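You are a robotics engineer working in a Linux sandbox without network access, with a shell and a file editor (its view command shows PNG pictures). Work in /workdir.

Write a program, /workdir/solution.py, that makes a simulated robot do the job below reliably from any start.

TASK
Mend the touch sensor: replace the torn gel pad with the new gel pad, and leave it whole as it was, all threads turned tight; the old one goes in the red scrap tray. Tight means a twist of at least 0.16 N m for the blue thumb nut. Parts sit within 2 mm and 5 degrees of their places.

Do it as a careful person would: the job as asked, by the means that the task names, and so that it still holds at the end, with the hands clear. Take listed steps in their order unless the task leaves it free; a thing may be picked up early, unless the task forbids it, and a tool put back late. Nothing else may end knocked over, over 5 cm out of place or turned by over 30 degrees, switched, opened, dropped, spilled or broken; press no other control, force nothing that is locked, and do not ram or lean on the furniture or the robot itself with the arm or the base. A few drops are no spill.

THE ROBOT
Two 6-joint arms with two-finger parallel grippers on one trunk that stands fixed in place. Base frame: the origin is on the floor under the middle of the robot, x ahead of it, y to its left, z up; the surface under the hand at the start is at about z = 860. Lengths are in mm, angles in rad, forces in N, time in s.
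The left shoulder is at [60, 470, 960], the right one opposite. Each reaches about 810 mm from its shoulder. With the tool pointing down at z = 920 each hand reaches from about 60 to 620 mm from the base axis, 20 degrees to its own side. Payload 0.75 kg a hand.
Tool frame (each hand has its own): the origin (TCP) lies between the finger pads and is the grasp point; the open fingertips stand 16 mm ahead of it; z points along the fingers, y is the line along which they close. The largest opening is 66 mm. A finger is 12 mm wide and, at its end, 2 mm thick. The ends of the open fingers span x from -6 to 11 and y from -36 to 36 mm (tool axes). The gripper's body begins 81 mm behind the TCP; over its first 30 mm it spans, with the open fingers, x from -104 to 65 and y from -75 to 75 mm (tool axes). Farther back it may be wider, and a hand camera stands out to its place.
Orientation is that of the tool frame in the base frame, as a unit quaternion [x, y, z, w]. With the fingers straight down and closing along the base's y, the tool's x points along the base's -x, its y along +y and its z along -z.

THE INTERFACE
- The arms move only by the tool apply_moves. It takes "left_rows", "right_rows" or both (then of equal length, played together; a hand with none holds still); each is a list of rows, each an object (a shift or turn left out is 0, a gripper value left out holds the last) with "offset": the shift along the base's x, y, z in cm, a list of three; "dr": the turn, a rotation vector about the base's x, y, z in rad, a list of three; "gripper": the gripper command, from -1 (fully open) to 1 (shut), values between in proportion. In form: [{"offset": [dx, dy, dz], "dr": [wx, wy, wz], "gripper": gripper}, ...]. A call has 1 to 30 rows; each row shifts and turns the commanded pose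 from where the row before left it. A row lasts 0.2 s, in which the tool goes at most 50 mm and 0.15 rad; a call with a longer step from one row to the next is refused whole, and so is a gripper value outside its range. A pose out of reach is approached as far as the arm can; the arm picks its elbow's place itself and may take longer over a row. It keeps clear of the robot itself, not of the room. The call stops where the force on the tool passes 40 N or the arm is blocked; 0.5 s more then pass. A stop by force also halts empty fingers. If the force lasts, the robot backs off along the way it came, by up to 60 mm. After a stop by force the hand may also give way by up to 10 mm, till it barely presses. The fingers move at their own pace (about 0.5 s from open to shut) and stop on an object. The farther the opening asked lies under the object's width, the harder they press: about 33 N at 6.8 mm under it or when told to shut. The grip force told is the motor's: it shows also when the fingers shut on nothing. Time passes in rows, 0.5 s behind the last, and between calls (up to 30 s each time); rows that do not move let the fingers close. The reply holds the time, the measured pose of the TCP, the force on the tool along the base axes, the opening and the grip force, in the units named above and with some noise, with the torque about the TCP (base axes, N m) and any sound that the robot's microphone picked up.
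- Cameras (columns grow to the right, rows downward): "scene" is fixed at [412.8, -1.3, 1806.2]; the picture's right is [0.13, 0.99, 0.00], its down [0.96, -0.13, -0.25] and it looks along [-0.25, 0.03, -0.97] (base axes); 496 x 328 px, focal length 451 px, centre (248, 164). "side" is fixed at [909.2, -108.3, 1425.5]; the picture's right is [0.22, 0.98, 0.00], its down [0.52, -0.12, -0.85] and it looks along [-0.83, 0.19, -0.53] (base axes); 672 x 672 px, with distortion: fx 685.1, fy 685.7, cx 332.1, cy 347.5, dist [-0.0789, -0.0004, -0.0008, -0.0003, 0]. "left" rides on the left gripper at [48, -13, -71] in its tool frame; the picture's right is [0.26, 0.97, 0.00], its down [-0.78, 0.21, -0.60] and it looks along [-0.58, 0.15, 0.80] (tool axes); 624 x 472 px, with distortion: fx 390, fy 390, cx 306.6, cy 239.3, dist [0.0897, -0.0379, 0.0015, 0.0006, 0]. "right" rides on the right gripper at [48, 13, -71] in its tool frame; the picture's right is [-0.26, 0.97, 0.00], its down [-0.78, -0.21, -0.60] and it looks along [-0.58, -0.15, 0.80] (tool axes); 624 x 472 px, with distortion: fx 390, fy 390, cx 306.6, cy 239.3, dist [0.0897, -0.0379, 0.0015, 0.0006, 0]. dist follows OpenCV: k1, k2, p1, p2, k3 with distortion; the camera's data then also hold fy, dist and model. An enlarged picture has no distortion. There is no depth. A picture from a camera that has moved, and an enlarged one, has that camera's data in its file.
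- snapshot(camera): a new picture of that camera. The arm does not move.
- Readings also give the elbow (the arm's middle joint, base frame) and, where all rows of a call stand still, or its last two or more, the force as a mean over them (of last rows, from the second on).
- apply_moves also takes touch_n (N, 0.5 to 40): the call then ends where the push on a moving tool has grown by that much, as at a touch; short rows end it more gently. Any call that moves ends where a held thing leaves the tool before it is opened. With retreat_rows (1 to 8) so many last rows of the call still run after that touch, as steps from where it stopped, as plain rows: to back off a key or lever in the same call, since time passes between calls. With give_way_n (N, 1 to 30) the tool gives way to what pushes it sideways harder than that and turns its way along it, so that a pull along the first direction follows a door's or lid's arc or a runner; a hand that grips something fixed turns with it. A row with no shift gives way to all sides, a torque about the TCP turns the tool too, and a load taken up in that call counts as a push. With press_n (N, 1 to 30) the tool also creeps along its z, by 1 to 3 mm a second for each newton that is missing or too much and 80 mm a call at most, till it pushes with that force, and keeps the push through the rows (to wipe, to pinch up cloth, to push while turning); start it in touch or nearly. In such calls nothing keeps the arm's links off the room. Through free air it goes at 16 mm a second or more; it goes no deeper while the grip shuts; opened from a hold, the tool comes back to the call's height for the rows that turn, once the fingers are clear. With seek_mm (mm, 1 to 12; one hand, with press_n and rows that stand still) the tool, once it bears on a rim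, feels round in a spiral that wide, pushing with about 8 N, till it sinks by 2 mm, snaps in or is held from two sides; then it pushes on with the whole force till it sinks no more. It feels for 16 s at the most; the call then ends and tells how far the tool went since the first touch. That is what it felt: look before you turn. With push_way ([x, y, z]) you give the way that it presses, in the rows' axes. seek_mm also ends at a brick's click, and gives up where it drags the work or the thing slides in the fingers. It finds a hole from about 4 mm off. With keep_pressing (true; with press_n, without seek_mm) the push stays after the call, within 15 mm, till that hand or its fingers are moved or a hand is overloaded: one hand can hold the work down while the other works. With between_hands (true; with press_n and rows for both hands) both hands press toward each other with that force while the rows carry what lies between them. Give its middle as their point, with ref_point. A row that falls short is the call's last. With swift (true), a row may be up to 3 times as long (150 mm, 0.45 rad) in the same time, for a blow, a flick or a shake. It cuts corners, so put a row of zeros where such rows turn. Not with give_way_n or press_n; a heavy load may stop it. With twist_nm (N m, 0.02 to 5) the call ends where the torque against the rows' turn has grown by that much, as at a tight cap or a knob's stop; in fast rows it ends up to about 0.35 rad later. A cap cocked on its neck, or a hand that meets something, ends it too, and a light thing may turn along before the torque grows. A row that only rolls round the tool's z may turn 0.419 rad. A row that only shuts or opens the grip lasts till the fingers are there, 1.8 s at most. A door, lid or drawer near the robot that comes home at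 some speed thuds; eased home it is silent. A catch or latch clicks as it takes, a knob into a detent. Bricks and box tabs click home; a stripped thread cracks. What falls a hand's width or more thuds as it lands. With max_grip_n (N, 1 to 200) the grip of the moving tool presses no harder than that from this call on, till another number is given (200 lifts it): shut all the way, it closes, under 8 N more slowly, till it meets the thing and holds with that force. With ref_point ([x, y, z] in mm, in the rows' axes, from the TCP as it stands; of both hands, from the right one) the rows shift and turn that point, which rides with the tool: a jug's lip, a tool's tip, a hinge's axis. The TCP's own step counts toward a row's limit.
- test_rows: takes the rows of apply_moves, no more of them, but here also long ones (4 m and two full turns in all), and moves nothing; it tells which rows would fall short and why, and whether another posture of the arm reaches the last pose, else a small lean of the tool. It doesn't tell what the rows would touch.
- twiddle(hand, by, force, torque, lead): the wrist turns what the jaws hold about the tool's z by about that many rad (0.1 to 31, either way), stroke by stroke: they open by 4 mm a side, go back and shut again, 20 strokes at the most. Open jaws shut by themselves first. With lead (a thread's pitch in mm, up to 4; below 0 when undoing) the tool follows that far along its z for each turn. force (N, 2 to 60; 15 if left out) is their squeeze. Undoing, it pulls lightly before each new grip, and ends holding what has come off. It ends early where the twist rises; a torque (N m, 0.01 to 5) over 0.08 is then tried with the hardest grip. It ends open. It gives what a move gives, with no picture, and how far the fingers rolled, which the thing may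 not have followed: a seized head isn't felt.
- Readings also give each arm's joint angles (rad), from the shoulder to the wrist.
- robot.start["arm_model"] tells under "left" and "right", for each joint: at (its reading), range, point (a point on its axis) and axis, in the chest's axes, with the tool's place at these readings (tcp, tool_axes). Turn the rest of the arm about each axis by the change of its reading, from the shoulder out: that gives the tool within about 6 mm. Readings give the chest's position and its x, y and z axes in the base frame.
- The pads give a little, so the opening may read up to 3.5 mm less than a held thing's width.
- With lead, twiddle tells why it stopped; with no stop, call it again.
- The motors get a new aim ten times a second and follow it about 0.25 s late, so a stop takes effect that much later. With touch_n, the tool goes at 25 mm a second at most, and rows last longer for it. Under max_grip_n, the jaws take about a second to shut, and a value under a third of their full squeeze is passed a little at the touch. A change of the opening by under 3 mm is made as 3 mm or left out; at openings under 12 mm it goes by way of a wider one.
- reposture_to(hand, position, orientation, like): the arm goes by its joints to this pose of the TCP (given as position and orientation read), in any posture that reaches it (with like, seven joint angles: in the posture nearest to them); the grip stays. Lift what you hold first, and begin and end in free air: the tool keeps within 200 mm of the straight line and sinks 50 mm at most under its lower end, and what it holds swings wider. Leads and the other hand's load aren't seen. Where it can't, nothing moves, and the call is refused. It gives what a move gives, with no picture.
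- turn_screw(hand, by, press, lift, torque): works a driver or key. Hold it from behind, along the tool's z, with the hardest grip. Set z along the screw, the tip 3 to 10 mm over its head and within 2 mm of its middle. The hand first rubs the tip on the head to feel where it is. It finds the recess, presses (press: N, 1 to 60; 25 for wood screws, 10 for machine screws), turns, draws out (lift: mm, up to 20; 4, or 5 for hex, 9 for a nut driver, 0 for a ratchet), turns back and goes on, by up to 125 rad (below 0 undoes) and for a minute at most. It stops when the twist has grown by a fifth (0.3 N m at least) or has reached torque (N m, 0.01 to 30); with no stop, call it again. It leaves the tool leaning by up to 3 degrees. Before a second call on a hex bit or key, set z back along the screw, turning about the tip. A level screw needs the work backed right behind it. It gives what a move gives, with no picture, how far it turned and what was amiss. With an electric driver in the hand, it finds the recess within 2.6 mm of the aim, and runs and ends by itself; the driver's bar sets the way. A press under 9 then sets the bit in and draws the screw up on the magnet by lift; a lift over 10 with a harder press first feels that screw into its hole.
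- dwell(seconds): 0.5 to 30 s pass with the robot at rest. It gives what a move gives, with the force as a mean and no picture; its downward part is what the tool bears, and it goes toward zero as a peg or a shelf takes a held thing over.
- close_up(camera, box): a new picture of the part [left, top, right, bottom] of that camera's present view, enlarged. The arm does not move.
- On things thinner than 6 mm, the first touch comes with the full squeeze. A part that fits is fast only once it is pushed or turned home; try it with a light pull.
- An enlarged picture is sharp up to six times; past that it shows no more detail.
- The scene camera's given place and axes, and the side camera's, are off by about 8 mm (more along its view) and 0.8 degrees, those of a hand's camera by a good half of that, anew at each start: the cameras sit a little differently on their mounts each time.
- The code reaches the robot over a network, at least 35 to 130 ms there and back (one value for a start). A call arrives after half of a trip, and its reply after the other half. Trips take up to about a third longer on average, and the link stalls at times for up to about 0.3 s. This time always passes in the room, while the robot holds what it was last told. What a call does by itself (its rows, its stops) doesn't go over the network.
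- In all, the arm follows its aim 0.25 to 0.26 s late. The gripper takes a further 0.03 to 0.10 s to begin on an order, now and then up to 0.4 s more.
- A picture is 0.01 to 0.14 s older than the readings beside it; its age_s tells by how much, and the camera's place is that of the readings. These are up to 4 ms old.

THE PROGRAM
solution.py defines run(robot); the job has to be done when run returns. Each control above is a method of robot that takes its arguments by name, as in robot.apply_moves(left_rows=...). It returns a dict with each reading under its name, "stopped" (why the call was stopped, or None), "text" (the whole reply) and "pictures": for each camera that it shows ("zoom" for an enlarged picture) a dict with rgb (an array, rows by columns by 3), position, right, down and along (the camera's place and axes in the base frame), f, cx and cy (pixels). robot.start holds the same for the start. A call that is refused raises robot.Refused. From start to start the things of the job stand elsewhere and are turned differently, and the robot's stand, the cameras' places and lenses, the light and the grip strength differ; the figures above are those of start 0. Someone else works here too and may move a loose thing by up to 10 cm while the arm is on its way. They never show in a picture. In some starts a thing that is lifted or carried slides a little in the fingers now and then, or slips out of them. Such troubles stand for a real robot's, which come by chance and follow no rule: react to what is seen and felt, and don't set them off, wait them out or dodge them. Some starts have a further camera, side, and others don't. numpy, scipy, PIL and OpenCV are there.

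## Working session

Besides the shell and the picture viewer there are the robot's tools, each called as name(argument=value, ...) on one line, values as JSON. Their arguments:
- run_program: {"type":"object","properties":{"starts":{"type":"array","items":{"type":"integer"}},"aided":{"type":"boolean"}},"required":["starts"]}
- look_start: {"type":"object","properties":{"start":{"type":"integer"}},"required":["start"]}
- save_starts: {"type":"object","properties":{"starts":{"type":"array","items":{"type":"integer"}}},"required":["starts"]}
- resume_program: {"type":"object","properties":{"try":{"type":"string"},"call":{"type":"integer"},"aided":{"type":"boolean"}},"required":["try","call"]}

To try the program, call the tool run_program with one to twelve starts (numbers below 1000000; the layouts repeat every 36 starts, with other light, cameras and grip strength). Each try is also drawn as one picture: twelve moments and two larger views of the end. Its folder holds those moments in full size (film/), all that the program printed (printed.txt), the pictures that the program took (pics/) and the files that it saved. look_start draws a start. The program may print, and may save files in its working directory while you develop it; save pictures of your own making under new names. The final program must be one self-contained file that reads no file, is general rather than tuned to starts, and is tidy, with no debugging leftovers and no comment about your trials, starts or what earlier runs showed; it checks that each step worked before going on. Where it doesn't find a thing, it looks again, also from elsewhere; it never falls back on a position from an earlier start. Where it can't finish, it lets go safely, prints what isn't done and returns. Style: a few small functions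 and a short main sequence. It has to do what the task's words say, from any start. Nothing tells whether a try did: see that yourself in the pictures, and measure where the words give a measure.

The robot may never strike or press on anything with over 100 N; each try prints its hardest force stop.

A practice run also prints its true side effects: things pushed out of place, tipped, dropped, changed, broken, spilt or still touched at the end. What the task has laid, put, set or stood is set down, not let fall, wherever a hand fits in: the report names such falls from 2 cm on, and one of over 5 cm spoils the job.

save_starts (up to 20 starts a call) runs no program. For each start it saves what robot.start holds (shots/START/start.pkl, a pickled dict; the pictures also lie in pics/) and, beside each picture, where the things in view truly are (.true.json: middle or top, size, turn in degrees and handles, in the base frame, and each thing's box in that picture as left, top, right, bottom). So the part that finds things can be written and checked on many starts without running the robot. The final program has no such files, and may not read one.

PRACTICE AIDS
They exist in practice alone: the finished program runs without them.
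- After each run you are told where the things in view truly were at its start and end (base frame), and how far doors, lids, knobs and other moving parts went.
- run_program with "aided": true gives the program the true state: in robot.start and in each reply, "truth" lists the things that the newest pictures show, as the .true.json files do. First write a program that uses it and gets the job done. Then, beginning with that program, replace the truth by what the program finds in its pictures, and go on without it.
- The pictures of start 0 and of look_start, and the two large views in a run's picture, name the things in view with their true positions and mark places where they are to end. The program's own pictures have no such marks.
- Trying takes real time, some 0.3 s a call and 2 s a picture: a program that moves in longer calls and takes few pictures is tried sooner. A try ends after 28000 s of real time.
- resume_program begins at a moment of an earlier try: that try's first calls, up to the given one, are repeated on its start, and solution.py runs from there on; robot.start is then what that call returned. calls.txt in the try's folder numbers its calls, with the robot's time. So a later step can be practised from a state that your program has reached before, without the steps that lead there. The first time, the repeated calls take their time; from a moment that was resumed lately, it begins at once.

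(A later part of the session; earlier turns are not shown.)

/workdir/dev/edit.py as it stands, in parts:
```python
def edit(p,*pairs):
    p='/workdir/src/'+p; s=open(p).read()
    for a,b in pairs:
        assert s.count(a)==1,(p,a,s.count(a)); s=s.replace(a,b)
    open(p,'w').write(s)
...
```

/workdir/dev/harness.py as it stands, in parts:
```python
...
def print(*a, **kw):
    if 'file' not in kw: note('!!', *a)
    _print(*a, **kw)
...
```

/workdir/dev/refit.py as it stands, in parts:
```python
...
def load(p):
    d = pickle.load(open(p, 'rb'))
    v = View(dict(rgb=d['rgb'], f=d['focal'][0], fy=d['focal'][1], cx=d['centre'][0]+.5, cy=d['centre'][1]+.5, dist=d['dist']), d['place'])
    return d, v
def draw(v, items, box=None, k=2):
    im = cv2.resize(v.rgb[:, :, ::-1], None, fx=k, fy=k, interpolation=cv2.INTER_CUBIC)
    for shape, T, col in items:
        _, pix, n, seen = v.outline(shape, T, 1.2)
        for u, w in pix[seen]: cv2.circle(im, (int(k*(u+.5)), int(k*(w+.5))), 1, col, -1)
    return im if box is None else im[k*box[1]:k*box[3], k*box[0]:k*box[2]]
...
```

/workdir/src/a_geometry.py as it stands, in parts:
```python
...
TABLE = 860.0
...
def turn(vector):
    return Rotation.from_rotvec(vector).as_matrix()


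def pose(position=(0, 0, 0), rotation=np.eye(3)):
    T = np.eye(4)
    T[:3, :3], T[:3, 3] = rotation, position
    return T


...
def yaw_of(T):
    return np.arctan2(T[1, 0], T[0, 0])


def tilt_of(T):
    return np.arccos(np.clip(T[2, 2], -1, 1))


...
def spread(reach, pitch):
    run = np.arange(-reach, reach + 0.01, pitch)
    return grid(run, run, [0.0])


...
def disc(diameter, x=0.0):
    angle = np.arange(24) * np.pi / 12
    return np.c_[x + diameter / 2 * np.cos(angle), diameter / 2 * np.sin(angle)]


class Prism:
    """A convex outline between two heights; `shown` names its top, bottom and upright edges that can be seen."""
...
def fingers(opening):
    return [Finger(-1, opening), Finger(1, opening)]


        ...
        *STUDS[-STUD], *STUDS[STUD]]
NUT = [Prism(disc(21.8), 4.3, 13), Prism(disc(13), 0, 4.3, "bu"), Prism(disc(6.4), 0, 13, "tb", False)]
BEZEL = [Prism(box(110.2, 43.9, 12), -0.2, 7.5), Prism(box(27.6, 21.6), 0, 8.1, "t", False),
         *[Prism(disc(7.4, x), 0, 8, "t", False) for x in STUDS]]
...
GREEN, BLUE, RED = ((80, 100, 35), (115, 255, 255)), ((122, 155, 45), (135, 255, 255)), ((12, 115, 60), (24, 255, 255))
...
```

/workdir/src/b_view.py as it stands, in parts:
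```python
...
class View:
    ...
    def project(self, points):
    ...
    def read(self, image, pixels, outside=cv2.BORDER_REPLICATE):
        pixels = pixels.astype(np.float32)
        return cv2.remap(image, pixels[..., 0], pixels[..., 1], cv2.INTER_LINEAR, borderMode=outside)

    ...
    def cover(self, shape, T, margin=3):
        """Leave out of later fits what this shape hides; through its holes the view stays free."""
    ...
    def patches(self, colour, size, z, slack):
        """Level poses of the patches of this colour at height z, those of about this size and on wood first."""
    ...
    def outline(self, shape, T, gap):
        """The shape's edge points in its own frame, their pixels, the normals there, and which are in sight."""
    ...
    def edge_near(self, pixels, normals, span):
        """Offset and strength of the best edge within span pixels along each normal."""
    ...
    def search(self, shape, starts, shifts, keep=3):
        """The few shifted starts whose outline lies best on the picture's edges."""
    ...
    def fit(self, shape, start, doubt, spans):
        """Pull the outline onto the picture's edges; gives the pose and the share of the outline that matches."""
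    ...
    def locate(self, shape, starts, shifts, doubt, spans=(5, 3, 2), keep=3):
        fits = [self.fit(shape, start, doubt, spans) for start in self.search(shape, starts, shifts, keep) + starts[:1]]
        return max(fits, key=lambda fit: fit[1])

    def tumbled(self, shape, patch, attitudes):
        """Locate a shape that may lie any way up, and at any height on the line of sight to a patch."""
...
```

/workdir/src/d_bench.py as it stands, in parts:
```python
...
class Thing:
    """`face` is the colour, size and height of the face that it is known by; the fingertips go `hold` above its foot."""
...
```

```bash
cd /workdir && cat src/e_job.py
```

```text
# ---------------------------------------------------------------- picking and placing

def grasp(hand, thing, yaw, pitch):
    """The tool's pose on a thing, turned about the thing's upright and pitched about the line between the fingers."""
    height = (thing.shape[0].bottom + thing.shape[0].top) / 2 if pitch else thing.hold
    pivot = thing.place @ level((0, 0, height), yaw)
    T = hand.leaning(pivot @ pose(rotation=turn([0, pitch, 0])) @ tool_at(pose(), -3 if pitch else 0), pivot)
    lowest = apply(T, [[-2, 0, TIP], [9, 0, TIP]])[:, 2].min()
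    return raised(T, max(0, corners(thing.shape, thing.place)[:, 2].min() + 2 - lowest))


def choose_grasp(bench, hand, thing):
    """Yaw, pitch and width of a clear grasp that is as square as can be; after misses, the choice is varied."""
    def cost(option):
        yaw, pitch, width = option
        T, whim = grasp(hand, thing, yaw, pitch), np.sin(99 * (yaw + pitch + 1) * thing.misses) * min(thing.misses, 5)
        lean = np.pi - tilt_of(T)
        askew = lean if thing is bench.old and not thing.fitted else abs(pitch) + (pitch != 0)
        awkward = abs(hand.wind(T)) / 3 + 100 * (lean > LEAN + 0.05 or abs(hand.wind(T)) > ROLL)
        return 3 * askew + awkward + (width - thing.grips[0][1]) / 6 + whim

    def points(option):
        return apply(grasp(hand, thing, *option[:2]), hand_hull(option[2] + 13))

    pitches = np.arange(-24, 24) * np.pi / 24 if thing.seat and not thing.fitted else [0]
    options = [(yaw, pitch, width) for yaw, width in thing.grips for pitch in pitches]
    return bench.choose(options, cost, points, bench.sensor if thing.fitted else thing)


def reach_round(bench, hand, thing):
    """Bring the open fingers down on both sides of a thing."""
    whole = bench.sensor if thing.fitted else thing
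    hand.jaws(66)
    bench.look_over(hand, whole)
    yaw, pitch, width = choose_grasp(bench, hand, thing)
    hand.jaws(width + (22 if thing is bench.sensor else 13))

    def hover():
        T = grasp(hand, thing, yaw, pitch)
        return raised(T, corners(bench.shape(thing), thing.place)[:, 2].max() + 14 + TIP - T[2, 3])

    thing.misses += 1
    for _ in range(2):
        hand.travel(hover())
        bench.sight(hand, whole)
        if apart(hand.pose, hover()) < 6:
            break
    hand.glide(grasp(hand, thing, yaw, pitch))
    hand.shift([0, 0, 2])
    hand.shut_on(thing)
    thing.misses = 0


def take(bench, hand, thing):
    if hand.held is not thing:
        reach_round(bench, hand, thing)
        hand.held, hand.grip, thing.fitted = thing, inv(hand.pose) @ thing.place, False
        hand.shift([0, 0, 35], 5)
        if not hand.feels(thing):
            raise Mishap(f"the {thing.name} slipped")


def open_up(hand):
    """Open the fingers a little, back them off, and open them wide."""
    hand.jaws(hand.opening + 13, max_grip_n=200)
    hand.shift(-35 * hand.pose[:3, 2], 8)
    hand.jaws(66)


def let_go(hand):
    thing, hand.held = hand.held, None
    thing.place = hand.pose @ hand.grip
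    open_up(hand)


def carrying(hand, position, wind):
    """The tool's pose that sets the held thing down at a position: upright if the tool can lean so far, else on a face."""
    T = hand.upright(position, wind)
    axis, tilt = np.cross((T @ hand.grip)[:3, 2], [0, 0, 1]), tilt_of(T @ hand.grip)
    swing = np.clip(tilt - np.pi / 2 * np.ceil((tilt - LEAN - 0.3) / (np.pi / 2)), -LEAN, LEAN)
    T = shifted(T, np.r_[0, 0, 0, swing * axis / (norm(axis) + 1e-9)])
    T = hand.leaning(shifted(T, position - (T @ hand.grip)[:3, 3]), pose(position))
    return raised(T, position[2] - corners(hand.held.shape, T @ hand.grip)[:, 2].min())


def load(hand, T):
    """Points on the hand and on what it holds, with the tool at T."""
    return np.vstack([apply(T, hand_hull(hand.opening + 13)), corners(hand.held.shape, T @ hand.grip)])


def set_down(bench, hand, T):
    thing = hand.held
    hand.travel(raised(T, 18))
    hand.glide(raised(T, 14), 3)
    if hand.touch_down(T) > 12:
        bench.blocked.append(T @ hand.grip)
        raise Mishap(f"something is in the way of the {thing.name}")
    let_go(hand)
    thing.lost = tilt_of(thing.place) > 0.3
    bench.sight(hand, thing, bench.WIDE)


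def park(bench, hand, taker):
    """Set the held thing down on clear table, where the taker reaches it with ease."""
    def cost(option):
        T, wind = pose(option[0]), option[1]
        stretch = max(taker.distance(T), 430) + 5 * max(taker.distance(T), 550) + 3 * max(hand.distance(T), 580)
        return stretch / 100 + apart(T, bench.sensor.place) / 300 + abs(wind) / 5

    def points(option):
        """The room for setting it down, and as much on the far side for taking it up again."""
        near = load(hand, carrying(hand, *option))
        return np.vstack([near, (near - option[0]) * [-1, -1, 1] + option[0]])

    spots = [spot for spot in grid(np.arange(220, 600, 15), np.arange(-690, 691, 15), [TABLE - 2])
             if 250 < hand.distance(pose(spot)) < FAR + 30 and taker.distance(pose(spot)) < FAR
             and bench.crowding(spot[None], margin=42) < 0.01 and all(apart(pose(spot), T) > 45 for T in bench.blocked)]
    option = bench.choose([(spot, wind) for spot in spots for wind in (0, -0.8, 0.8, -1.6, 1.6)], cost, points)
    set_down(bench, hand, carrying(hand, *option))


def held_squarely(hand):
    (pitch, cant, _), slide = hand.grip[:3, 2], hand.grip[:3, 3] - [0, 0, hand.held.hold + TIP]
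    return (hand.grip[2, 2] < 0 and abs(pitch) < 0.09 and abs(cant) < (0.16 if hand.held.shape is PAD else 0.09)
            and norm(slide[:2]) < (3.5 if hand.held.shape is NUT else 6) and abs(slide[2]) < 4.5)


def fetch(bench, hand, part, squarely=True):
    """Get a part into this hand; it is set down and taken anew as often as its place or the way it lies asks."""
    for _ in range(6):
        giver = bench.hand_for(part, hand)
        take(bench, giver, part)
        if giver is hand and (not squarely or held_squarely(hand)):
            return
        park(bench, giver, hand)
    raise Mishap(f"the {part.name} is not to be had squarely")


def stow(bench, part):
    """See that a part stands upright on the table."""
    for _ in range(6):
        hand = bench.hand_for(part, bench.hand)
        if hand.held is not part and tilt_of(part.place) < 0.1 and part.place[2, 3] < TABLE + 10:
            return
        take(bench, hand, part)
        park(bench, hand, bench.hand)
    raise Mishap(f"the {part.name} does not stand on the table")


def offer(bench, part, entry):
    """Bring a part over the rim that it has to pass, `entry` above its rest; gives the tool's pose at that rest."""
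    hand = bench.hand
    fetch(bench, hand, part)
    bench.look_over(hand, bench.sensor)
    if not held_squarely(hand):
        raise Mishap(f"the {part.name} has slid in the fingers")

    def seated(yaw):
        return bench.sensor.place @ level(part.rest, yaw) @ inv(hand.grip)

    if part in bench.nuts:
        yaws = yaw_of(pose(rotation=DOWN) @ hand.grip) + np.array([-np.pi / 2, np.pi / 2])
        yaw = max(yaws, key=lambda yaw: (hand.wind(seated(yaw)) + 3.6) % (2 * np.pi))
    else:
        yaw = min((0, np.pi), key=lambda yaw: abs(hand.wind(seated(yaw))) + yaw / 2)
    peek = -32 * np.sign(hand.told_mount[1, 3]) * (part is bench.bezel)  # right under the bezel, little is to be seen
    hand.travel(raised(seated(yaw), entry + 28) @ pose((0, peek, 0)))
    for scope, gap in ((bench.NEAR, 13), (bench.FINE, 2.5)):
        bench.sight(hand, bench.sensor, scope)
        hand.shift(step_to(seated(yaw), hand.pose) * [0, 0, 0, 0, 0, 1])
        goal = shifted(hand.pose, apply(bench.sensor.place, part.rest) - (hand.pose @ hand.grip)[:3, 3])
        hand.glide(raised(goal, entry + gap), 0.6)
    return goal


def fit(bench, part, entry):
    """Put a pad or the bezel in its place on the sensor, feeling for the way in where it lands on a rim."""
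    hand = bench.hand
    if part.fitted:
        bench.look_over(hand, bench.sensor)
    else:
        goal = offer(bench, part, entry)
        before, gap = np.inf, hand.touch_down(goal)
        while 3 < gap < before - 2:
            hand.shift([0, 0, 0], press_n=8, seek_mm=3)
            before, gap = gap, hand.touch_down(goal)
        if gap > 4:
            raise Mishap(f"the {part.name} does not go in")
        let_go(hand)
        part.fitted = True
    bench.check_seat(bench.sight(hand, bench.sensor), part)


# ---------------------------------------------------------------- the nuts

def grip_nut(bench, nut, roll):
    """Take a new grip on a fitted nut, with the wrist at this roll; the aim leans against the sensor's creep."""
    hand, hover = bench.hand, nut.place[2, 3] + TIP + 24
    hand.jaws(35)
    hand.back_off(hover)
    hand.roll(roll)
    hand.move(hand.upright(np.r_[nut.place[:2, 3], min(hand.pose[2, 3], hover + 15)], roll))
    bench.sight(hand, bench.sensor)
    creep = (nut.place[:3, 3] - apply(bench.home, nut.rest)) * [1, 1, 0]
    hand.glide(shifted(tool_at(nut.place, nut.hold), -(creep / 4).clip(-2, 2)))
    nut.lost = True  # till the fingers find it
    hand.shut_on(nut)
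    nut.lost = False


def stroke(hand, nut, roll, **options):
    """Turn the gripped nut with the wrist, and tell whether its twist ended that."""
    before = hand.wound
    try:
        return hand.roll(roll, **options)
    finally:
        nut.turns += (hand.wound - before) / (2 * np.pi)


def lift_off(bench, nut):
    """Lift an undone nut a little, and put it back if the sensor comes along."""
    hand, start = bench.hand, bench.hand.pose
    hand.held, hand.grip, nut.fitted = nut, inv(tool_at(pose(), nut.hold)), False
    hand.back_off(start[2, 3] + 9)
    T, match = bench.measure(bench.see_held(hand), bench.sensor, bench.NEAR)
    if match < MATCH or apply(T - bench.sensor.place, nut.seat)[2] > 4:
        hand.touch_down(start)
        hand.held, nut.fitted = None, True
        raise Mishap("the nut is still on its thread")


def undo(bench, nut):
    if nut.fitted:
        pull_near(bench)
        nut.turns = min(nut.turns, THREAD)
        while nut.turns < THREAD + 0.3:
            grip_nut(bench, nut, -ROLL)
            stroke(bench.hand, nut, ROLL)
        lift_off(bench, nut)
    stow(bench, nut)


def start_nut(bench, nut):
    """Set a nut on its stud and turn it; the weakest grip then slides off it if it has caught the thread."""
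    hand = bench.hand
    if nut.fitted:
        return
    nut.turns = THREAD
    hand.touch_down(offer(bench, nut, 1))
    stroke(hand, nut, -2.85, swing=0.2, step=(0, 0, -5))
    hand.shut_on(nut, 2)
    with suppress(Mishap):
        hand.back_off(hand.pose[2, 3] + 17)
    if hand.feels(nut):
        hand.shut_on(nut)
        raise Mishap("the nut has not caught the thread")
    let_go(hand)
    nut.fitted = True
    bench.check_seat(bench.sight(hand, bench.sensor), nut)


def run_down(bench):
    """Screw the nuts down by turns, so that the bezel stays level; one that jams is started anew."""
    while (nut := max(bench.nuts, key=lambda nut: nut.turns)).turns > 0.1:
        grip_nut(bench, nut, ROLL)
        if stroke(bench.hand, nut, max(-ROLL, ROLL - 2 * np.pi * nut.turns), twist_nm=SNUG):
            if nut.turns > 2:
                undo(bench, nut)
                raise Mishap("the nut has jammed on its thread")
            nut.turns = 0


def tighten(bench, nut, twist):
    """Turn a nut on in small steps till the wrist reads this twist; the fingers may slip round it a little short of that."""
    hand = bench.hand
    for _ in range(4):
        grip_nut(bench, nut, 1.3)
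        felt = [0.0]
        while felt[-1] < twist and hand.wound > -1.3 and len(felt) < 45:
            stroke(hand, nut, hand.wound - np.clip(twist - felt[-1], 0.06, 0.2), rest=2)
            felt.append(hand.reading("wrist_torque")[2])
        if max(felt) > 0.8 * twist:
            return
    raise Mishap("the nut does not come tight")


def screw_on(bench):
    for nut in bench.nuts:
        start_nut(bench, nut)
    pull_near(bench)
    run_down(bench)
    for twist in (SNUG, TIGHT):
        for nut in bench.nuts:
            tighten(bench, nut, twist)
    open_up(bench.hand)
    view = bench.look_over(bench.hand, bench.sensor)
    for nut in bench.nuts:
        bench.check_seat(view, nut)


# ---------------------------------------------------------------- the job

def slide_sensor(bench, step):
    """Slide the sensor over the table by its housing."""
    hand = bench.hand
    reach_round(bench, hand, bench.sensor)
    start, told, gone = hand.pose, np.zeros(3), np.zeros(3)
    for _ in range(4):
        if norm(step - gone) > 8:
            hand.shift(step - gone, 8)
            told, gone = told + step - gone, (hand.pose - start)[:3, 3] * [1, 1, 0]
    hand.shift(gone - told, 8)
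    hand.jaws(66)
    bench.pulled = bench.pulled + gone
    bench.put(bench.sensor, shifted(bench.sensor.place, gone))
    hand.rise()


def sweep(bench, step):
    foot = np.vstack([np.c_[box(125, 85) * k, np.full(4, 10)] for k in grid([0, 0.5, 1], [0, 0.5, 1])])
    return np.vstack([apply(shifted(bench.sensor.place, part * step), foot) for part in (0.5, 0.75, 1)])


def far_stud(hand, T):
    return max(hand.distance(T @ level((x, 0, 0))) for x in STUDS)


def begin(bench):
    """Find the things, and choose the hand for the work."""
    bench.survey()
    guess = bench.sensor.place
    bench.hand = min(bench.hands, key=lambda hand: far_stud(hand, guess))
    bench.look_over(bench.hand, bench.sensor)
    if apart(bench.sensor.place, guess) < 30:
        bench.realign((bench.sensor.place - guess)[:3, 3] * [1, 1, 0])


def pull_near(bench):
    """Pull the sensor toward the working hand if that can't stand upright over both nuts."""
    hand, sensor = bench.hand, bench.sensor
    bench.look_over(hand, sensor)
    if far_stud(hand, sensor.place) > 538:
        steps = [step for step in spread(180, 6) if far_stud(hand, shifted(sensor.place, step)) < 515]
        slide_sensor(bench, bench.choose(steps, lambda step: norm(step) / 50, lambda step: sweep(bench, step), sensor))
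        bench.look_over(hand, sensor)
    bench.home = sensor.place


def push_back(bench):
    if norm(bench.pulled) > 25:
        steps = [-part * bench.pulled for part in (0.8, 0.6, 0.4, 0.2)]
        slide_sensor(bench, bench.choose(steps, lambda step: -norm(step) / 20, lambda step: sweep(bench, step), bench.sensor))


def scrap(bench):
    """Lay the torn pad in the tray."""
    def in_tray():
        return np.all(abs(corners(PAD, inv(tray.place) @ pad.place)).max(0) < [58, 46, 50])

    tray, pad = bench.tray, bench.old
    if pad in bench.standing() and in_tray():
        return
    hand = bench.hand_for(tray, bench.hand)
    if pad.fitted:
        take(bench, bench.hand, pad)
    fetch(bench, hand, pad, squarely=False)
    bench.look_over(hand, tray)
    floor = tray.place[:3, 3] + [0, 0, 4]
    wind = bench.choose([0, -0.8, 0.8, -1.6, 1.6], abs, lambda wind: load(hand, carrying(hand, floor, wind)), tray)
    set_down(bench, hand, carrying(hand, floor, wind))
    if not in_tray():
        raise Mishap("the torn pad is not in the tray")


def recover(bench):
    """After a mishap: note what has left the fingers, get clear, and find what is lost."""
    for hand in bench.hands:
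        hand.reply = bench.robot.dwell(seconds=0.5)
        if hand.held and not hand.feels(hand.held):
            hand.held.place, hand.held.lost, hand.held = level((*hand.pose[:2, 3], TABLE)), True, None
        if not hand.held and hand.opening < 64:
            open_up(hand)
        hand.rise()
    for thing in bench.things:
        if thing.lost:
            thing.fitted = False
            bench.hunt(thing)


def attempt(bench, step, *things):
    for count in range(10):
        try:
            if count:
                recover(bench)
            step(bench, *things)
            return True
        except (Mishap, bench.robot.Refused) as trouble:
            print("Trouble:", trouble)
    return False


def retire(bench):
    """Set down whatever is still held, and take the hands away."""
    for thing in bench.things:
        thing.lost = False
    for hand in bench.hands:
        if hand.held:
            park(bench, hand, hand)
        elif hand.opening < 64:
            open_up(hand)
        hand.aside()


def plan(bench):
    first, second = bench.nuts
    return [("find the things", begin),
            ("undo the first nut", undo, first),
            ("undo the second nut", undo, second),
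            ("take the bezel off", stow, bench.bezel),
            ("put the torn pad in the tray", scrap),
            ("fit the new pad", fit, bench.new, 5.6),
            ("put the bezel on", fit, bench.bezel, 15),
            ("screw the nuts on tight", screw_on),
            ("put the sensor back", push_back)]


def run(robot):
    bench = Bench(robot)
    steps = plan(bench)
    while steps and attempt(bench, *steps[0][1:]):
        steps.pop(0)
    attempt(bench, retire)
    print("Not done: " + "; ".join(step[0] for step in steps) if steps else "The sensor is mended.")
```

```bash
cd /workdir && cat build.sh dev/harness.py dev/x_loosen.py sg.sh lg.sh dev/edit.py; ls dev
```

```text
#!/bin/bash
# build.sh final | build.sh [RESUME] [STOP] [extra file]
cd /workdir
if [ "$1" = final ]; then cat src/*.py > solution.py; else
{ cat src/*.py; echo; echo "RESUME, STOP, EXTRA = ${1:-None}, ${2:-None}, lambda bench: None"; cat dev/harness.py; [ -n "$3" ] && cat $3; } > solution.py; fi
python3 -m py_compile solution.py && wc -l solution.py


# ================================================================ development harness
import pickle, sys, traceback, time
np.set_printoptions(precision=1, suppress=True, linewidth=250)
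_log = open('log.txt', 'w'); _pic = [0]
def note(*a): print(*[round(float(x), 2) if isinstance(x, (float, np.floating)) else x for x in a], file=_log, flush=True)
def brief(T): return f"[{T[0,3]:.1f} {T[1,3]:.1f} {T[2,3]-860:.1f} yaw {np.degrees(yaw_of(T)):.1f} tilt {np.degrees(T[0,2]):.1f} {np.degrees(T[1,2]):.1f}]"
def callers():
    f, names = sys._getframe(2), []
    while f and len(names) < 3:
        if f.f_code.co_name not in ('play', 'shift', '<lambda>', 'call', 'wrapped'): names.append(f.f_code.co_name)
        f = f.f_back
    return '<'.join(names)
class Proxy:
    def __init__(self, robot, start, count): self._r, self.start, self.Refused, self.count, self.truth = robot, start, robot.Refused, count, None
    def __getattr__(self, name):
        def call(**kw):
            r = getattr(self._r, name)(**kw); self.count += 1; self.truth = r.get('truth')
            if name == 'snapshot': return r
            for h in ('left', 'right'):
                if h + '_rows' in kw or kw.get('hand') == h:
                    rows = kw.get(h + '_rows', []); g = lambda k: np.array(r[f'{h}_{k}'])
                    off = 10 * np.sum([x.get('offset', [0, 0, 0]) for x in rows], 0); dr = np.sum([x.get('dr', [0, 0, 0]) for x in rows], 0)
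                    R = Rotation.from_quat(g('orientation')).as_matrix(); opts = {k: v for k, v in kw.items() if not k.endswith('_rows')}
                    more = ' | '.join(l for l in r['text'].split('\n') if l and not l.startswith(('left', 'right', 'chest', 't:')))
                    note(f"  {self.count} t{r['t']:.0f} {h[0]} {callers()} d{off} r{np.degrees(dr)} {opts or ''} -> p{g('position') - [0,0,876]} z{np.degrees(R[:2,2])} q{g('joint angles')[6]:.2f} f{g('contact_force')} tz{g('wrist_torque')[2]:.2f} w{g('gripper_width')} g{g('finger_force')}", more[:230])
            return r
        return call
_fits = []
_locate = View.locate
def locate(self, shape, starts, shifts, doubt, *a):
    T, m = _locate(self, shape, starts, shifts, doubt, *a)
    _fits.append(dict(view=self, place=self.place, shape=shape, starts=starts, shifts=shifts, doubt=doubt, T=T, match=m, free=self.free.copy())); return T, m
View.locate = locate
def overlay(fits, name):
    im = fits[-1]['view'].rgb[:, :, ::-1].copy()
    for k in fits:
        v = k['view']
        if isinstance(k['shape'][0], Finger): continue
        free, v.free, place, v.place = v.free, k['free'], v.place, k['place']; _, pix, n, seen = v.outline(k['shape'], k['T'], 1.2); v.free, v.place = free, place
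        if seen.any():
            off, st = v.edge_near(pix[seen], n[seen], 2)
            for (u, w), g in zip(pix[seen], (abs(off) < 1) & (st > .054)): cv2.circle(im, (int(u + .5), int(w + .5)), 0 if g else 1, (0, 255, 255) if g else (0, 0, 255), -1)
    cv2.imwrite(name + '.jpg', im, [1, 92])
_sight = Bench.sight
def sight(self, hand, thing, *a, **kw):
    del _fits[:]; before = thing.place
    try: return _sight(self, hand, thing, *a, **kw)
    finally:
        if _fits:
            name = f"{self.robot.count:03d}_{thing.name.replace(' ', '_')}"; overlay(_fits, name); v = _fits[-1]['view']
            pickle.dump(dict(rgb=v.rgb, place=v.place, focal=v.focal, centre=v.centre, dist=v.distortion, tool=v.tool, w=hand.opening, thing=thing.name, held=hand.held and hand.held.name,
                fitted=[t.fitted for t in self.things], truth=self.robot.truth, fits=[{k: x for k, x in f.items() if k not in ('view', 'shape')} for f in _fits if not isinstance(f['shape'][0], Finger)]), open(name + '.pkl', 'wb'))
            note(f"SIGHT {name} {callers()} m", [round(float(f['match']), 2) for f in _fits], brief(thing.place), 'moved', (thing.place - before)[:3, 3], 'skew', np.degrees(Rotation.from_matrix(hand.skew).as_rotvec()),
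                 *(('grip', hand.grip[:3, 3], 'tilt', np.degrees(hand.grip[:2, 2])) if hand.held else ()))
            if self.robot.truth: note('   truth', *[f"{t['name'][:9]} {t['centre']} {t['yaw']} {t['tilt']};" for t in self.robot.truth if t['name'] in ('sensor body', 'bezel', 'blue thumb nut', 'gel pad', 'torn gel pad')])
Bench.sight = sight
_check = Bench.check_seat
def check_seat(self, view, part):
    before = part.place; del _fits[:]; seated = view.fit(part.shape, part.place, [0.3, 0.3, 0.15, 0.003, 0.003, 0.01], (3, 2))[1]
    try: return _check(self, view, part)
    finally:
        overlay(_fits, f"{self.robot.count:03d}_seat_{part.name.replace(' ', '_')}"); d = inv(before) @ _fits[-1]['T']
        note(f"SIGHT {self.robot.count:03d}_seat {part.name} m", seated, _fits[-1]['match'], 'off', d[:3, 3], 'tilt', np.degrees(d[:2, 2]))
Bench.check_seat = check_seat
def dump(bench):
    return dict(count=bench.robot.count, things=[{k: v for k, v in t.__dict__.items() if k in ('place', 'lost', 'turns', 'fitted')} for t in bench.things],
        hands=[dict({k: v for k, v in h.__dict__.items() if k in ('skew', 'aim', 'mount', 'grip')}, held=bench.things.index(h.held) if h.held else None) for h in bench.hands],
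        bench={k: v for k, v in bench.__dict__.items() if isinstance(v, (np.ndarray, float, int)) or k == 'blocked'}, hand=bench.hands.index(bench.hand) if bench.hand else None, start=bench.robot.start)
def restore(robot, k):
    bench = Bench(Proxy(robot, k['start'], k['count'])); bench.__dict__.update(k['bench'])
    reply = robot.start if 'left_position' in robot.start else bench.robot.dwell(seconds=.5)
    for t, d in zip(bench.things, k['things']): t.__dict__.update(d)
    for h, d in zip(bench.hands, k['hands']): h.__dict__.update(d); h.held = None if d['held'] is None else bench.things[d['held']]; h.reply = reply
    bench.hand = None if k['hand'] is None else bench.hands[k['hand']]
    return bench
def zoom(bench, p, tag, half=55):
    pic = bench.robot.start['pictures'].get('side')
    if pic:
        u, v = np.clip(View(pic, camera_place(pic)).project(np.array([p], float))[0], half, 672 - half)
        r = bench.robot.close_up(camera='side', box=[int(u - half), int(v - half), int(u + half), int(v + half)])
        cv2.imwrite(f'{bench.robot.count:03d}_side_{tag}.jpg', r['pictures']['zoom']['rgb'][:, :, ::-1], [1, 92])
_print = print
def print(*a, **kw):
    if 'file' not in kw: note('!!', *a)
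    _print(*a, **kw)
def run(robot):
    first = 0
    if RESUME: first = RESUME[1]; bench = restore(robot, pickle.load(open(f'/workdir/runs/{RESUME[0]}/ck{first}.pkl', 'rb')))
    else: bench = Bench(Proxy(robot, {k: v for k, v in robot.start.items() if k != 'truth'}, 0))
    try:
        for i, (name, *step) in enumerate(plan(bench)):
            if i < first: continue
            pickle.dump(dump(bench), open(f'ck{i}.pkl', 'wb')); note(f'=== STEP {i} {name} (call {bench.robot.count})')
            if i == STOP: return
            if not attempt(bench, *step): print('Not done:', name); break
        else: print('The sensor is mended.')
        pickle.dump(dump(bench), open('ck99.pkl', 'wb')); note(f'=== END (call {bench.robot.count})')
        EXTRA(bench)
        attempt(bench, retire)
    except Exception: print(traceback.format_exc()[-900:])
def probe(bench):
    hand = bench.hand
    k = bench.robot.count % 2
    for nut in bench.nuts[k:k + 1]:
        grip_nut(bench, nut, 0); out = []; q0 = hand.wound
        for j in range(7):
            hand.roll(q0 + .07 * (j + 1), swing=.1, rest=2); out.append(f"{hand.reading('wrist_torque')[2]:.2f}")
        print('LOOSEN', k, ' '.join(out), 'grip', hand.reading('finger_force'), 'turns', [round(float(n.turns), 2) for n in bench.nuts])
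    open_up(hand)
_plan = plan
plan = lambda bench: _plan(bench)[:-1] + [('probe', probe)] + _plan(bench)[-1:]
#!/bin/bash
# sg.sh RUN [FROM TO] -> compact sights, steps and troubles without the nut strokes
./lg.sh $1 | grep -v grip_nut | awk -v a=${2:-0} -v b=${3:-9999} '/^SIGHT/{n=substr($2,1,3)+0} /^===/{n=$NF+0} n>=a&&n<=b' | sed -E 's/ skew \[([^]]*)\]/ sk[\1]/; s/  +/ /g; s/\[ /[/g; s/^SIGHT //; s/ -?0\. ?\]/]/; s/look_over/look/; s/reach_round/rr/g' | cut -c1-175
#!/bin/bash
# lg.sh RUN  -> sights and steps ; lg.sh RUN A B -> all lines of calls A..B
f=$(ls -d /workdir/runs/$1*/ | head -1)log.txt
if [ -z "$2" ]; then grep -E "^(SIGHT|===|!!)" $f | sed -E 's/ tilt -?0.0 -?0.0\]/]/; s/<[a-z_]+ m/ m/' | cut -c1-200
else awk -v a=$2 -v b=$3 '/^  [0-9]/{n=$1} /^SIGHT/{n=substr($2,1,3)+0} n>=a&&n<=b' $f | sed -E 's/ r\[0. 0. 0.\] //; s/ tilt -?0.0 -?0.0\]/]/; s/ d\[0 0 0\]//; s/<[a-z_]+ (d\[|\{|->)/ \1/; s/  +/ /g; s/stopped in row/row/; s/\((left|right) hand\): //' | cut -c1-${4:-190}; fi
def edit(p,*pairs):
    p='/workdir/src/'+p; s=open(p).read()
    for a,b in pairs:
        assert s.count(a)==1,(p,a,s.count(a)); s=s.replace(a,b)
    open(p,'w').write(s)
def between(p,a,b,new):
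    p='/workdir/src/'+p; s=open(p).read(); i=s.index(a); j=s.index(b,i+1) if b else len(s)
    open(p,'w').write(s[:i]+new+s[j:])
a2.py
a3.py
ba.py
ba1.py
ba2.py
ba3.py
c1.py
c2.py
core.py
ctl.py
d1.py
d2.py
dbg.py
dims.py
e1.py
e2.py
e3.py
e4.py
e5.py
e6.py
e7.py
e8.py
e9.py
edit.py
f1.py
harness.py
ins.py
jumps.py
lag.py
lib.py
mounts.pkl
off.py
refit.py
roll.pkl
s1.py
s2.py
s3.py
s4.py
s5.py
s6.py
shapes.py
table.py
v1.py
v2.py
v3.py
v4.py
v5.py
v6.py
v7.py
vis.py
x_even.py
x_lag.py
x_loosen.py
x_zoom.py
xlib.py
```

```bash
cd /workdir && ls runs/026_start99/pics | tail -20; cat dev/refit.py; cat tile.py; ls runs/026_start99/*.pkl | tail -20
```

```text
251_left.json
251_left.png
263_left.json
263_left.png
280_left.json
280_left.png
284_left.json
284_left.png
300_left.json
300_left.png
304_left.json
304_left.png
320_left.json
320_left.png
324_left.json
324_left.png
341_left.json
341_left.png
346_left.json
346_left.png
import sys, pickle, glob, numpy as np, cv2
exec(''.join(open(f'/workdir/src/{n}.py').read() for n in ('a_geometry','b_view','c_hand','d_bench')))
np.set_printoptions(precision=1, suppress=True, linewidth=200)
SH = {'torn pad': PAD, 'new pad': PAD, 'bezel': BEZEL, 'nut': NUT, 'tray': TRAY}
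def load(p):
    d = pickle.load(open(p, 'rb'))
    v = View(dict(rgb=d['rgb'], f=d['focal'][0], fy=d['focal'][1], cx=d['centre'][0]+.5, cy=d['centre'][1]+.5, dist=d['dist']), d['place'])
    return d, v
def draw(v, items, box=None, k=2):
    im = cv2.resize(v.rgb[:, :, ::-1], None, fx=k, fy=k, interpolation=cv2.INTER_CUBIC)
    for shape, T, col in items:
        _, pix, n, seen = v.outline(shape, T, 1.2)
        for u, w in pix[seen]: cv2.circle(im, (int(k*(u+.5)), int(k*(w+.5))), 1, col, -1)
    return im if box is None else im[k*box[1]:k*box[3], k*box[0]:k*box[2]]
def unswing(d, v):
    """camera pose at the time of the fits"""
    mount = inv(d['tool']) @ d['place']
    return mount
def full(fitted):
    rests = [None, None, (BEZEL, (0,0,66)), (NUT, (-43,0,74)), (NUT, (43,0,74)), (PAD, (0,0,50)), (PAD, (0,0,50))]
    return BODY + [p.moved(*r[1]) for f, r in zip(fitted, rests) if f and r for p in r[0]]
import sys,cv2,numpy as np
def tile(files,out,cols=2,w=624,h=472):
    ims=[]
    for f in files:
        im=cv2.imread(f) if isinstance(f,str) else f
        s=min(w/im.shape[1],h/im.shape[0]); im=cv2.resize(im,None,fx=s,fy=s,interpolation=cv2.INTER_AREA if s<1 else cv2.INTER_CUBIC)
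        c=np.zeros((h,w,3),np.uint8); c[:im.shape[0],:im.shape[1]]=im[:h,:w]
        if isinstance(f,str): cv2.putText(c,f.split('/')[-1][:-4],(4,16),0,0.5,(0,255,255),1)
        ims.append(c)
    while len(ims)%cols: ims.append(np.zeros((h,w,3),np.uint8))
    cv2.imwrite(out,np.vstack([np.hstack(ims[i:i+cols]) for i in range(0,len(ims),cols)]))
if __name__=='__main__':
    cols=int(sys.argv[1]); w=int(sys.argv[2])
    tile(sys.argv[3:],'/workdir/t.png',cols,w,int(w*472/624))
runs/026_start99/145_sensor.pkl
runs/026_start99/158_sensor.pkl
runs/026_start99/169_sensor.pkl
runs/026_start99/180_sensor.pkl
runs/026_start99/192_sensor.pkl
runs/026_start99/204_sensor.pkl
runs/026_start99/216_sensor.pkl
runs/026_start99/227_sensor.pkl
runs/026_start99/243_sensor.pkl
runs/026_start99/247_sensor.pkl
runs/026_start99/262_sensor.pkl
runs/026_start99/266_sensor.pkl
runs/026_start99/281_sensor.pkl
runs/026_start99/285_sensor.pkl
runs/026_start99/301_sensor.pkl
runs/026_start99/305_sensor.pkl
runs/026_start99/ck0.pkl
runs/026_start99/ck1.pkl
runs/026_start99/ck2.pkl
runs/026_start99/ck99.pkl
```

View /workdir/runs/026_start99/pics/300_left.png

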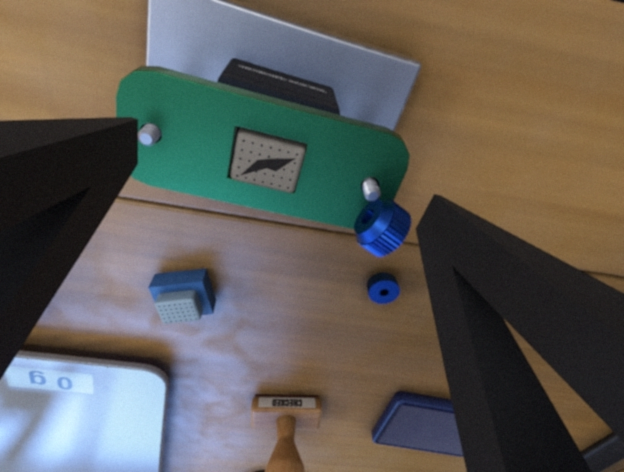

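```bash
cd /workdir && cat > /tmp/t1.py <<'E'
import time
exec(open('/workdir/dev/refit.py').read())
out=[]
for p,name,shape,face,box_ in (('026_start99/301_sensor','nut',NUT,(BLUE,(23,23),11),(320,160,440,320)),('026_start73/394_nut','nut',NUT,(BLUE,(23,23),11),None),('026_start96/385_bezel','bezel',BEZEL,(GREEN,(110,44),7),None)):
    d,v=load(f'runs/{p}.pkl')
    v.cover(fingers(d['w']),d['tool'])
    th=Thing(name,shape,face)
    items=[]
    for patch in v.patches(face[0],face[1],TABLE+face[2],1.1)[:3]:
        t=time.time(); T,m=v.tumbled(shape,patch,th.attitudes)
        print(p,patch[:3,3],'->',T[:3,3]-[0,0,860],'tilt',np.degrees(tilt_of(T)).round(1),round(m,2),'time',round(time.time()-t,1))
        items.append((shape,T,(0,255,255)))
    c=v.project(np.array([T[:3,3] for _,T,_ in items])).mean(0).astype(int); h=70 if shape is NUT else 140
    b=(max(c[0]-h,0),max(c[1]-h,0),c[0]+h,c[1]+h)
    im=draw(v,items,b,4 if shape is NUT else 2); out.append(cv2.resize(im,(560,560)))
cv2.imwrite('t.png',np.hstack(out))
E
python3 /tmp/t1.py
```

```text
026_start99/301_sensor [384.  148.3 871. ] -> [383.8 148.2  -0.8] tilt 1.7 0.92 time 0.9
026_start99/301_sensor [389.   40.2 871. ] -> [391.2  41.   -0.7] tilt 8.9 0.86 time 0.9
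026_start99/301_sensor [404.4  11.9 871. ] -> [344.6  20.6  82.6] tilt 128.3 0.79 time 0.9
026_start73/394_nut [364.8  53.  871. ] -> [347.  101.6  74. ] tilt 1.5 0.91 time 0.9
026_start96/385_bezel [483.1 294.4 867. ] -> [484.7 290.3 -12.3] tilt 7.7 0.58 time 6.7
```

View /workdir/t.png

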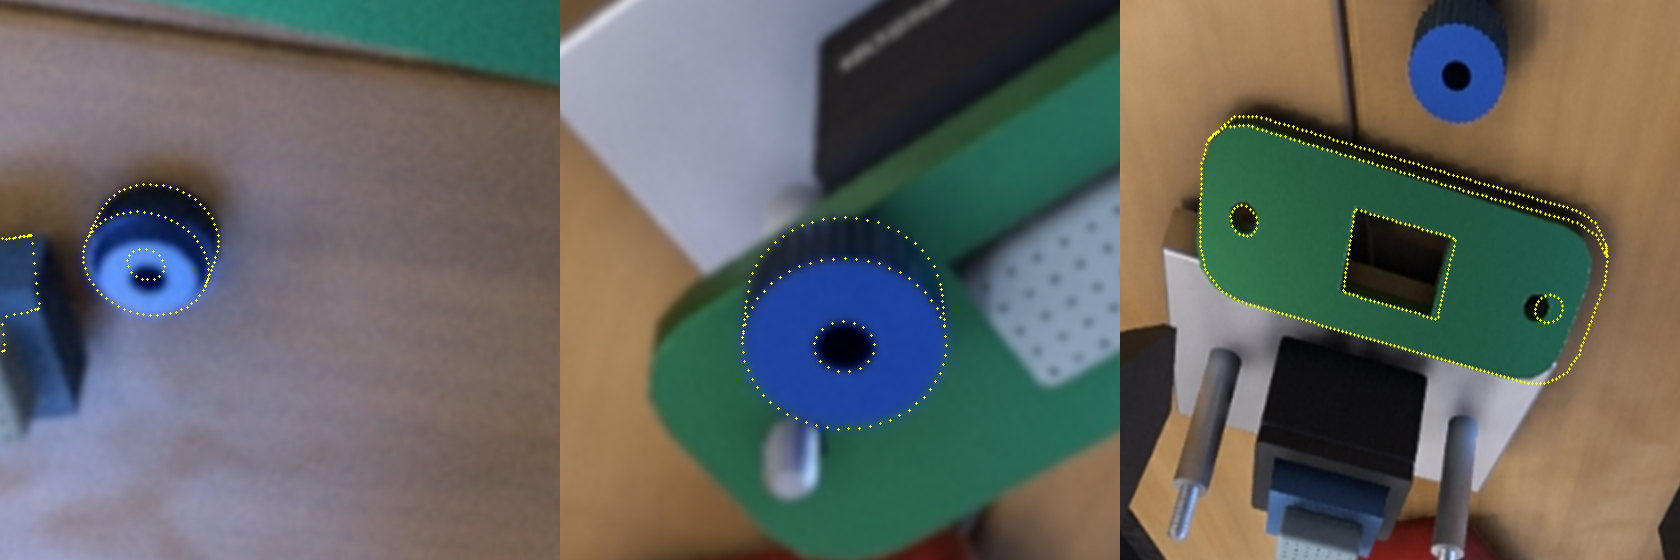

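```bash
cd /workdir && cat > /tmp/t2.py <<'E'
import time, json
exec(open('/workdir/dev/refit.py').read())
d,v=load('runs/026_start99/301_sensor.pkl'); v.cover(fingers(d['w']),d['tool'])
ims=[]
best=[]
for dia in (15,16,17,18,19):
  for h in (3,3.5,4,4.5,5):
    N=[Prism(disc(21.8), h, 13), Prism(disc(dia), 0, h, "tbu"), Prism(disc(6.4), 0, 13, "tb", False)]
    T0=pose((391,41,873),turn([np.pi,0,0]))
    T,m=v.locate(N,[T0],spread(6,1.5),[5,5,3,.01,.01,.1])
    _,pix,n,seen=v.outline(N,T,1.2); off,st=v.edge_near(pix[seen],n[seen],2)
    best.append((np.mean(np.minimum(abs(off),1.5)),dia,h,m,T,N))
best.sort(key=lambda b:b[0])
for b in best[:6]: print(b[:4],b[4][:3,3])
c=v.project(best[0][4][None,:3,3])[0].astype(int)
ims.append(draw(v,[],(c[0]-35,c[1]-35,c[0]+35,c[1]+35),7))
ims.append(draw(v,[(best[0][5],best[0][4],(0,255,255))],(c[0]-35,c[1]-35,c[0]+35,c[1]+35),7))
im=cv2.imread('runs/026_start99/pics/300_left.png')[190:260,348:418]; ims.append(cv2.resize(im,None,fx=7,fy=7,interpolation=cv2.INTER_CUBIC))
cv2.imwrite('t.png',np.hstack(ims))
E
python3 /tmp/t2.py
```

```text
(np.float64(0.6346511249737508), 18, 5, np.float64(0.7747252747252747)) [393.6  39.8 871.7]
(np.float64(0.636539760525597), 17, 5, np.float64(0.7666666666666667)) [393.1  40.  872.2]
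(np.float64(0.651588282294841), 16, 3, np.float64(0.7)) [392.8  40.  873.4]
(np.float64(0.669218313366251), 17, 3, np.float64(0.7407407407407407)) [393.8  39.9 871.9]
(np.float64(0.6833119919062413), 18, 4.5, np.float64(0.7362637362637363)) [393.4  40.5 871.9]
(np.float64(0.6884012024821164), 18, 3, np.float64(0.7081081081081081)) [393.7  39.4 871.8]
```

View /workdir/t.png

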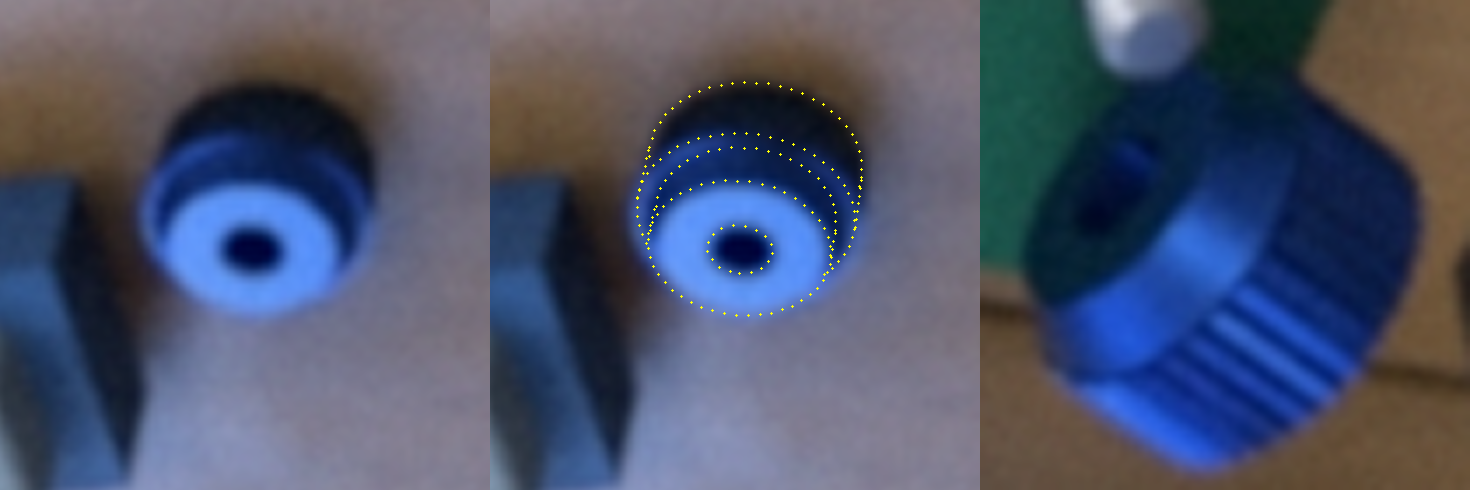

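```bash
cd /workdir && python3 - <<'E'
import sys; sys.path.insert(0,'dev')
from edit import *
edit('a_geometry.py',('Prism(disc(13), 0, 4.3, "bu")','Prism(disc(17), 0, 4.3, "b")'))
E
cat > /tmp/t3.py <<'E'
import time
exec(open('/workdir/dev/refit.py').read())
d,v=load('runs/026_start96/385_bezel.pkl'); v.cover(fingers(d['w']),d['tool'])
th=Thing('b',BEZEL,None)
patch=v.patches(GREEN,(110,44),TABLE+7,1.1)[0]
ray = v.place[:3, 3] - patch[:3, 3]
heights = np.arange(TABLE + 6, TABLE + 95, 11) - patch[2, 3]
shifts = (heights[:, None, None] * ray / ray[2] + spread(6, 2)).reshape(-1, 3)
middle = pose((0, 0, -4))
starts = [pose(patch[:3, 3], r) @ middle for r in th.attitudes]
t=time.time(); c=v.search(BEZEL,starts,shifts,120); print(time.time()-t)
for i,s in enumerate(c):
    T,m=v.fit(BEZEL,s,np.repeat([10,.2],3),(10,7,5,3,2,2))
    if m>.6 or i<8: print(i,s[:3,3]-[0,0,860],np.degrees(s[:2,2]),np.degrees(yaw_of(s)).round(),'->',T[:3,3]-[0,0,860],np.degrees(T[:2,2]),np.degrees(yaw_of(T)).round(),round(m,2))
print(time.time()-t, patch[:3,3], np.degrees(yaw_of(patch)))
d,v=load('runs/026_start99/301_sensor.pkl'); v.cover(fingers(d['w']),d['tool'])
for T0 in (pose((391,41,873),turn([np.pi,0,0])),pose((391,41,860)),pose((383.8,148.2,873),turn([np.pi,0,0])),pose((383.8,148.2,860))):
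    T,m=v.locate(NUT,[T0],spread(6,1.5),[5,5,3,.01,.01,.1]); print(T[:3,3],m)
E
python3 /tmp/t3.py
```

```text
6.184961557388306
0 [486.1 296.3   2.1] [-14.3  -3.8] -8.0 -> [485.  292.2  -8.2] [-12.9  -3.1] -8.0 0.55
1 [480.1 294.3   2.1] [14.3 -3.8] -15.0 -> [480.4 287.8  -9. ] [10.5 12.6] -16.0 0.55
2 [482.4 296.8   2.1] [ 10.5 -10.5] -22.0 -> [481.9 292.5  -8.9] [ 8. -8.] -19.0 0.52
3 [483.4 297.    2.1] [ -3.8 -14.3] -15.0 -> [481.  296.5   0.3] [ -1.9 -11.9] -14.0 0.49
4 [483.1 296.    2.5] [-28.6   0. ] 180.0 -> [481.4 290.2 -14.9] [-17.6   4.4] 175.0 0.52
5 [482.6 296.9   2.1] [  7.4 -12.8] -14.0 -> [479.2 295.3  -3.7] [-3.  -9.7] -13.0 0.57
6 [486.  295.5   2.1] [-12.8   7.4] 173.0 -> [485.  292.2  -8.3] [-13.3  -1.4] 173.0 0.55
7 [480.8 295.    2.5] [-24.8  14.3] 176.0 -> [480.8 289.3 -17.2] [-16.5   8.4] 175.0 0.51
62 [483.1 297.1   2.1] [ -0.  -14.8] -22.0 -> [482.5 286.7 -21.7] [ 0.1 -0.1] -14.0 0.94
63 [484.  294.5   2.1] [-12.8  -7.4] -16.0 -> [482.5 286.7 -21.8] [-0.1  0. ] -14.0 0.93
81 [481.1 296.    2. ] [0. 0.] -23.0 -> [482.4 288.9 -16.9] [ 4.1 -3. ] -16.0 0.64
82 [481.1 296.    2. ] [0. 0.] -23.0 -> [482.4 288.9 -16.9] [ 4.1 -3. ] -16.0 0.64
83 [481.1 296.    2. ] [0. 0.] -23.0 -> [482.4 288.9 -16.9] [ 4.1 -3. ] -16.0 0.64
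84 [481.1 296.    2. ] [0. 0.] -23.0 -> [482.4 288.9 -16.9] [ 4.1 -3. ] -16.0 0.64
7.6661460399627686 [483.1 294.4 867. ] 166.4263687133789
[392.3  39.8 873.2] 0.7466666666666667
[390.3  39.8 859.6] 0.7819548872180451
[385.2 149.  874.3] 0.6756756756756757
[383.5 148.  859.4] 0.8484848484848485
```

```bash
cd /workdir && sed -i "s#^th=Thing('b'#v.place=d['fits'][-1].get('place',None); print(d['fits'][-1].keys()); v.place = v.place if v.place is not None else d['tool'] @ pickle.load(open('runs/026_start96/ck2.pkl','rb'))['hands'][0]['mount']\nth=Thing('b'#" /tmp/t3.py && python3 /tmp/t3.py
```

```text
dict_keys(['place', 'starts', 'shifts', 'doubt', 'T', 'match', 'free'])
6.494726181030273
0 [485.  295.8   2.1] [-14.3  -3.8] -8.0 -> [484.1 291.4  -8.6] [-11.   -3.2] -8.0 0.54
1 [481.3 296.3   2.1] [ 10.5 -10.5] -22.0 -> [481.1 290.1 -13.1] [ 7.2 -4.7] -18.0 0.57
2 [479.  293.8   2.1] [14.3 -3.8] -15.0 -> [479.3 287.3  -9. ] [10.9 12.8] -16.0 0.56
3 [482.3 296.6   2.1] [ -3.8 -14.3] -15.0 -> [479.9 295.9   0.1] [ -1.4 -11.6] -14.0 0.48
4 [484.9 295.1   2.1] [-12.8   7.4] 173.0 -> [483.8 291.7  -8.2] [-12.9  -1.2] 173.0 0.56
5 [481.5 296.5   2.1] [  7.4 -12.8] -14.0 -> [478.  294.8  -3.7] [-2.7 -9.4] -13.0 0.56
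6 [484.  295.6   2.5] [-28.6   0. ] 180.0 -> [480.3 289.8 -14.4] [-17.2   4. ] 175.0 0.51
7 [479.7 294.6   2.5] [-24.8  14.3] 176.0 -> [479.4 289.  -16.6] [-14.4  14.7] 175.0 0.49
63 [482.  296.6   2.1] [ -0.  -14.8] -22.0 -> [481.3 286.2 -21.6] [0.5 0.1] -14.0 0.93
67 [482.9 294.1   2.1] [-12.8  -7.4] -16.0 -> [481.2 286.2 -21.6] [0.3 0.2] -14.0 0.93
85 [480.  295.6   2. ] [0. 0.] -23.0 -> [481.2 289.1 -15.2] [ 5.8 -3.3] -17.0 0.6
86 [480.  295.6   2. ] [0. 0.] -23.0 -> [481.2 289.1 -15.2] [ 5.8 -3.3] -17.0 0.6
87 [480.  295.6   2. ] [0. 0.] -23.0 -> [481.2 289.1 -15.2] [ 5.8 -3.3] -17.0 0.6
88 [480.  295.6   2. ] [0. 0.] -23.0 -> [481.2 289.1 -15.2] [ 5.8 -3.3] -17.0 0.6
8.057605266571045 [482.  293.9 867. ] 166.53302001953125
[392.3  39.8 873.2] 0.7466666666666667
[390.3  39.8 859.6] 0.7819548872180451
[385.2 149.  874.3] 0.6756756756756757
[383.5 148.  859.4] 0.8484848484848485
```

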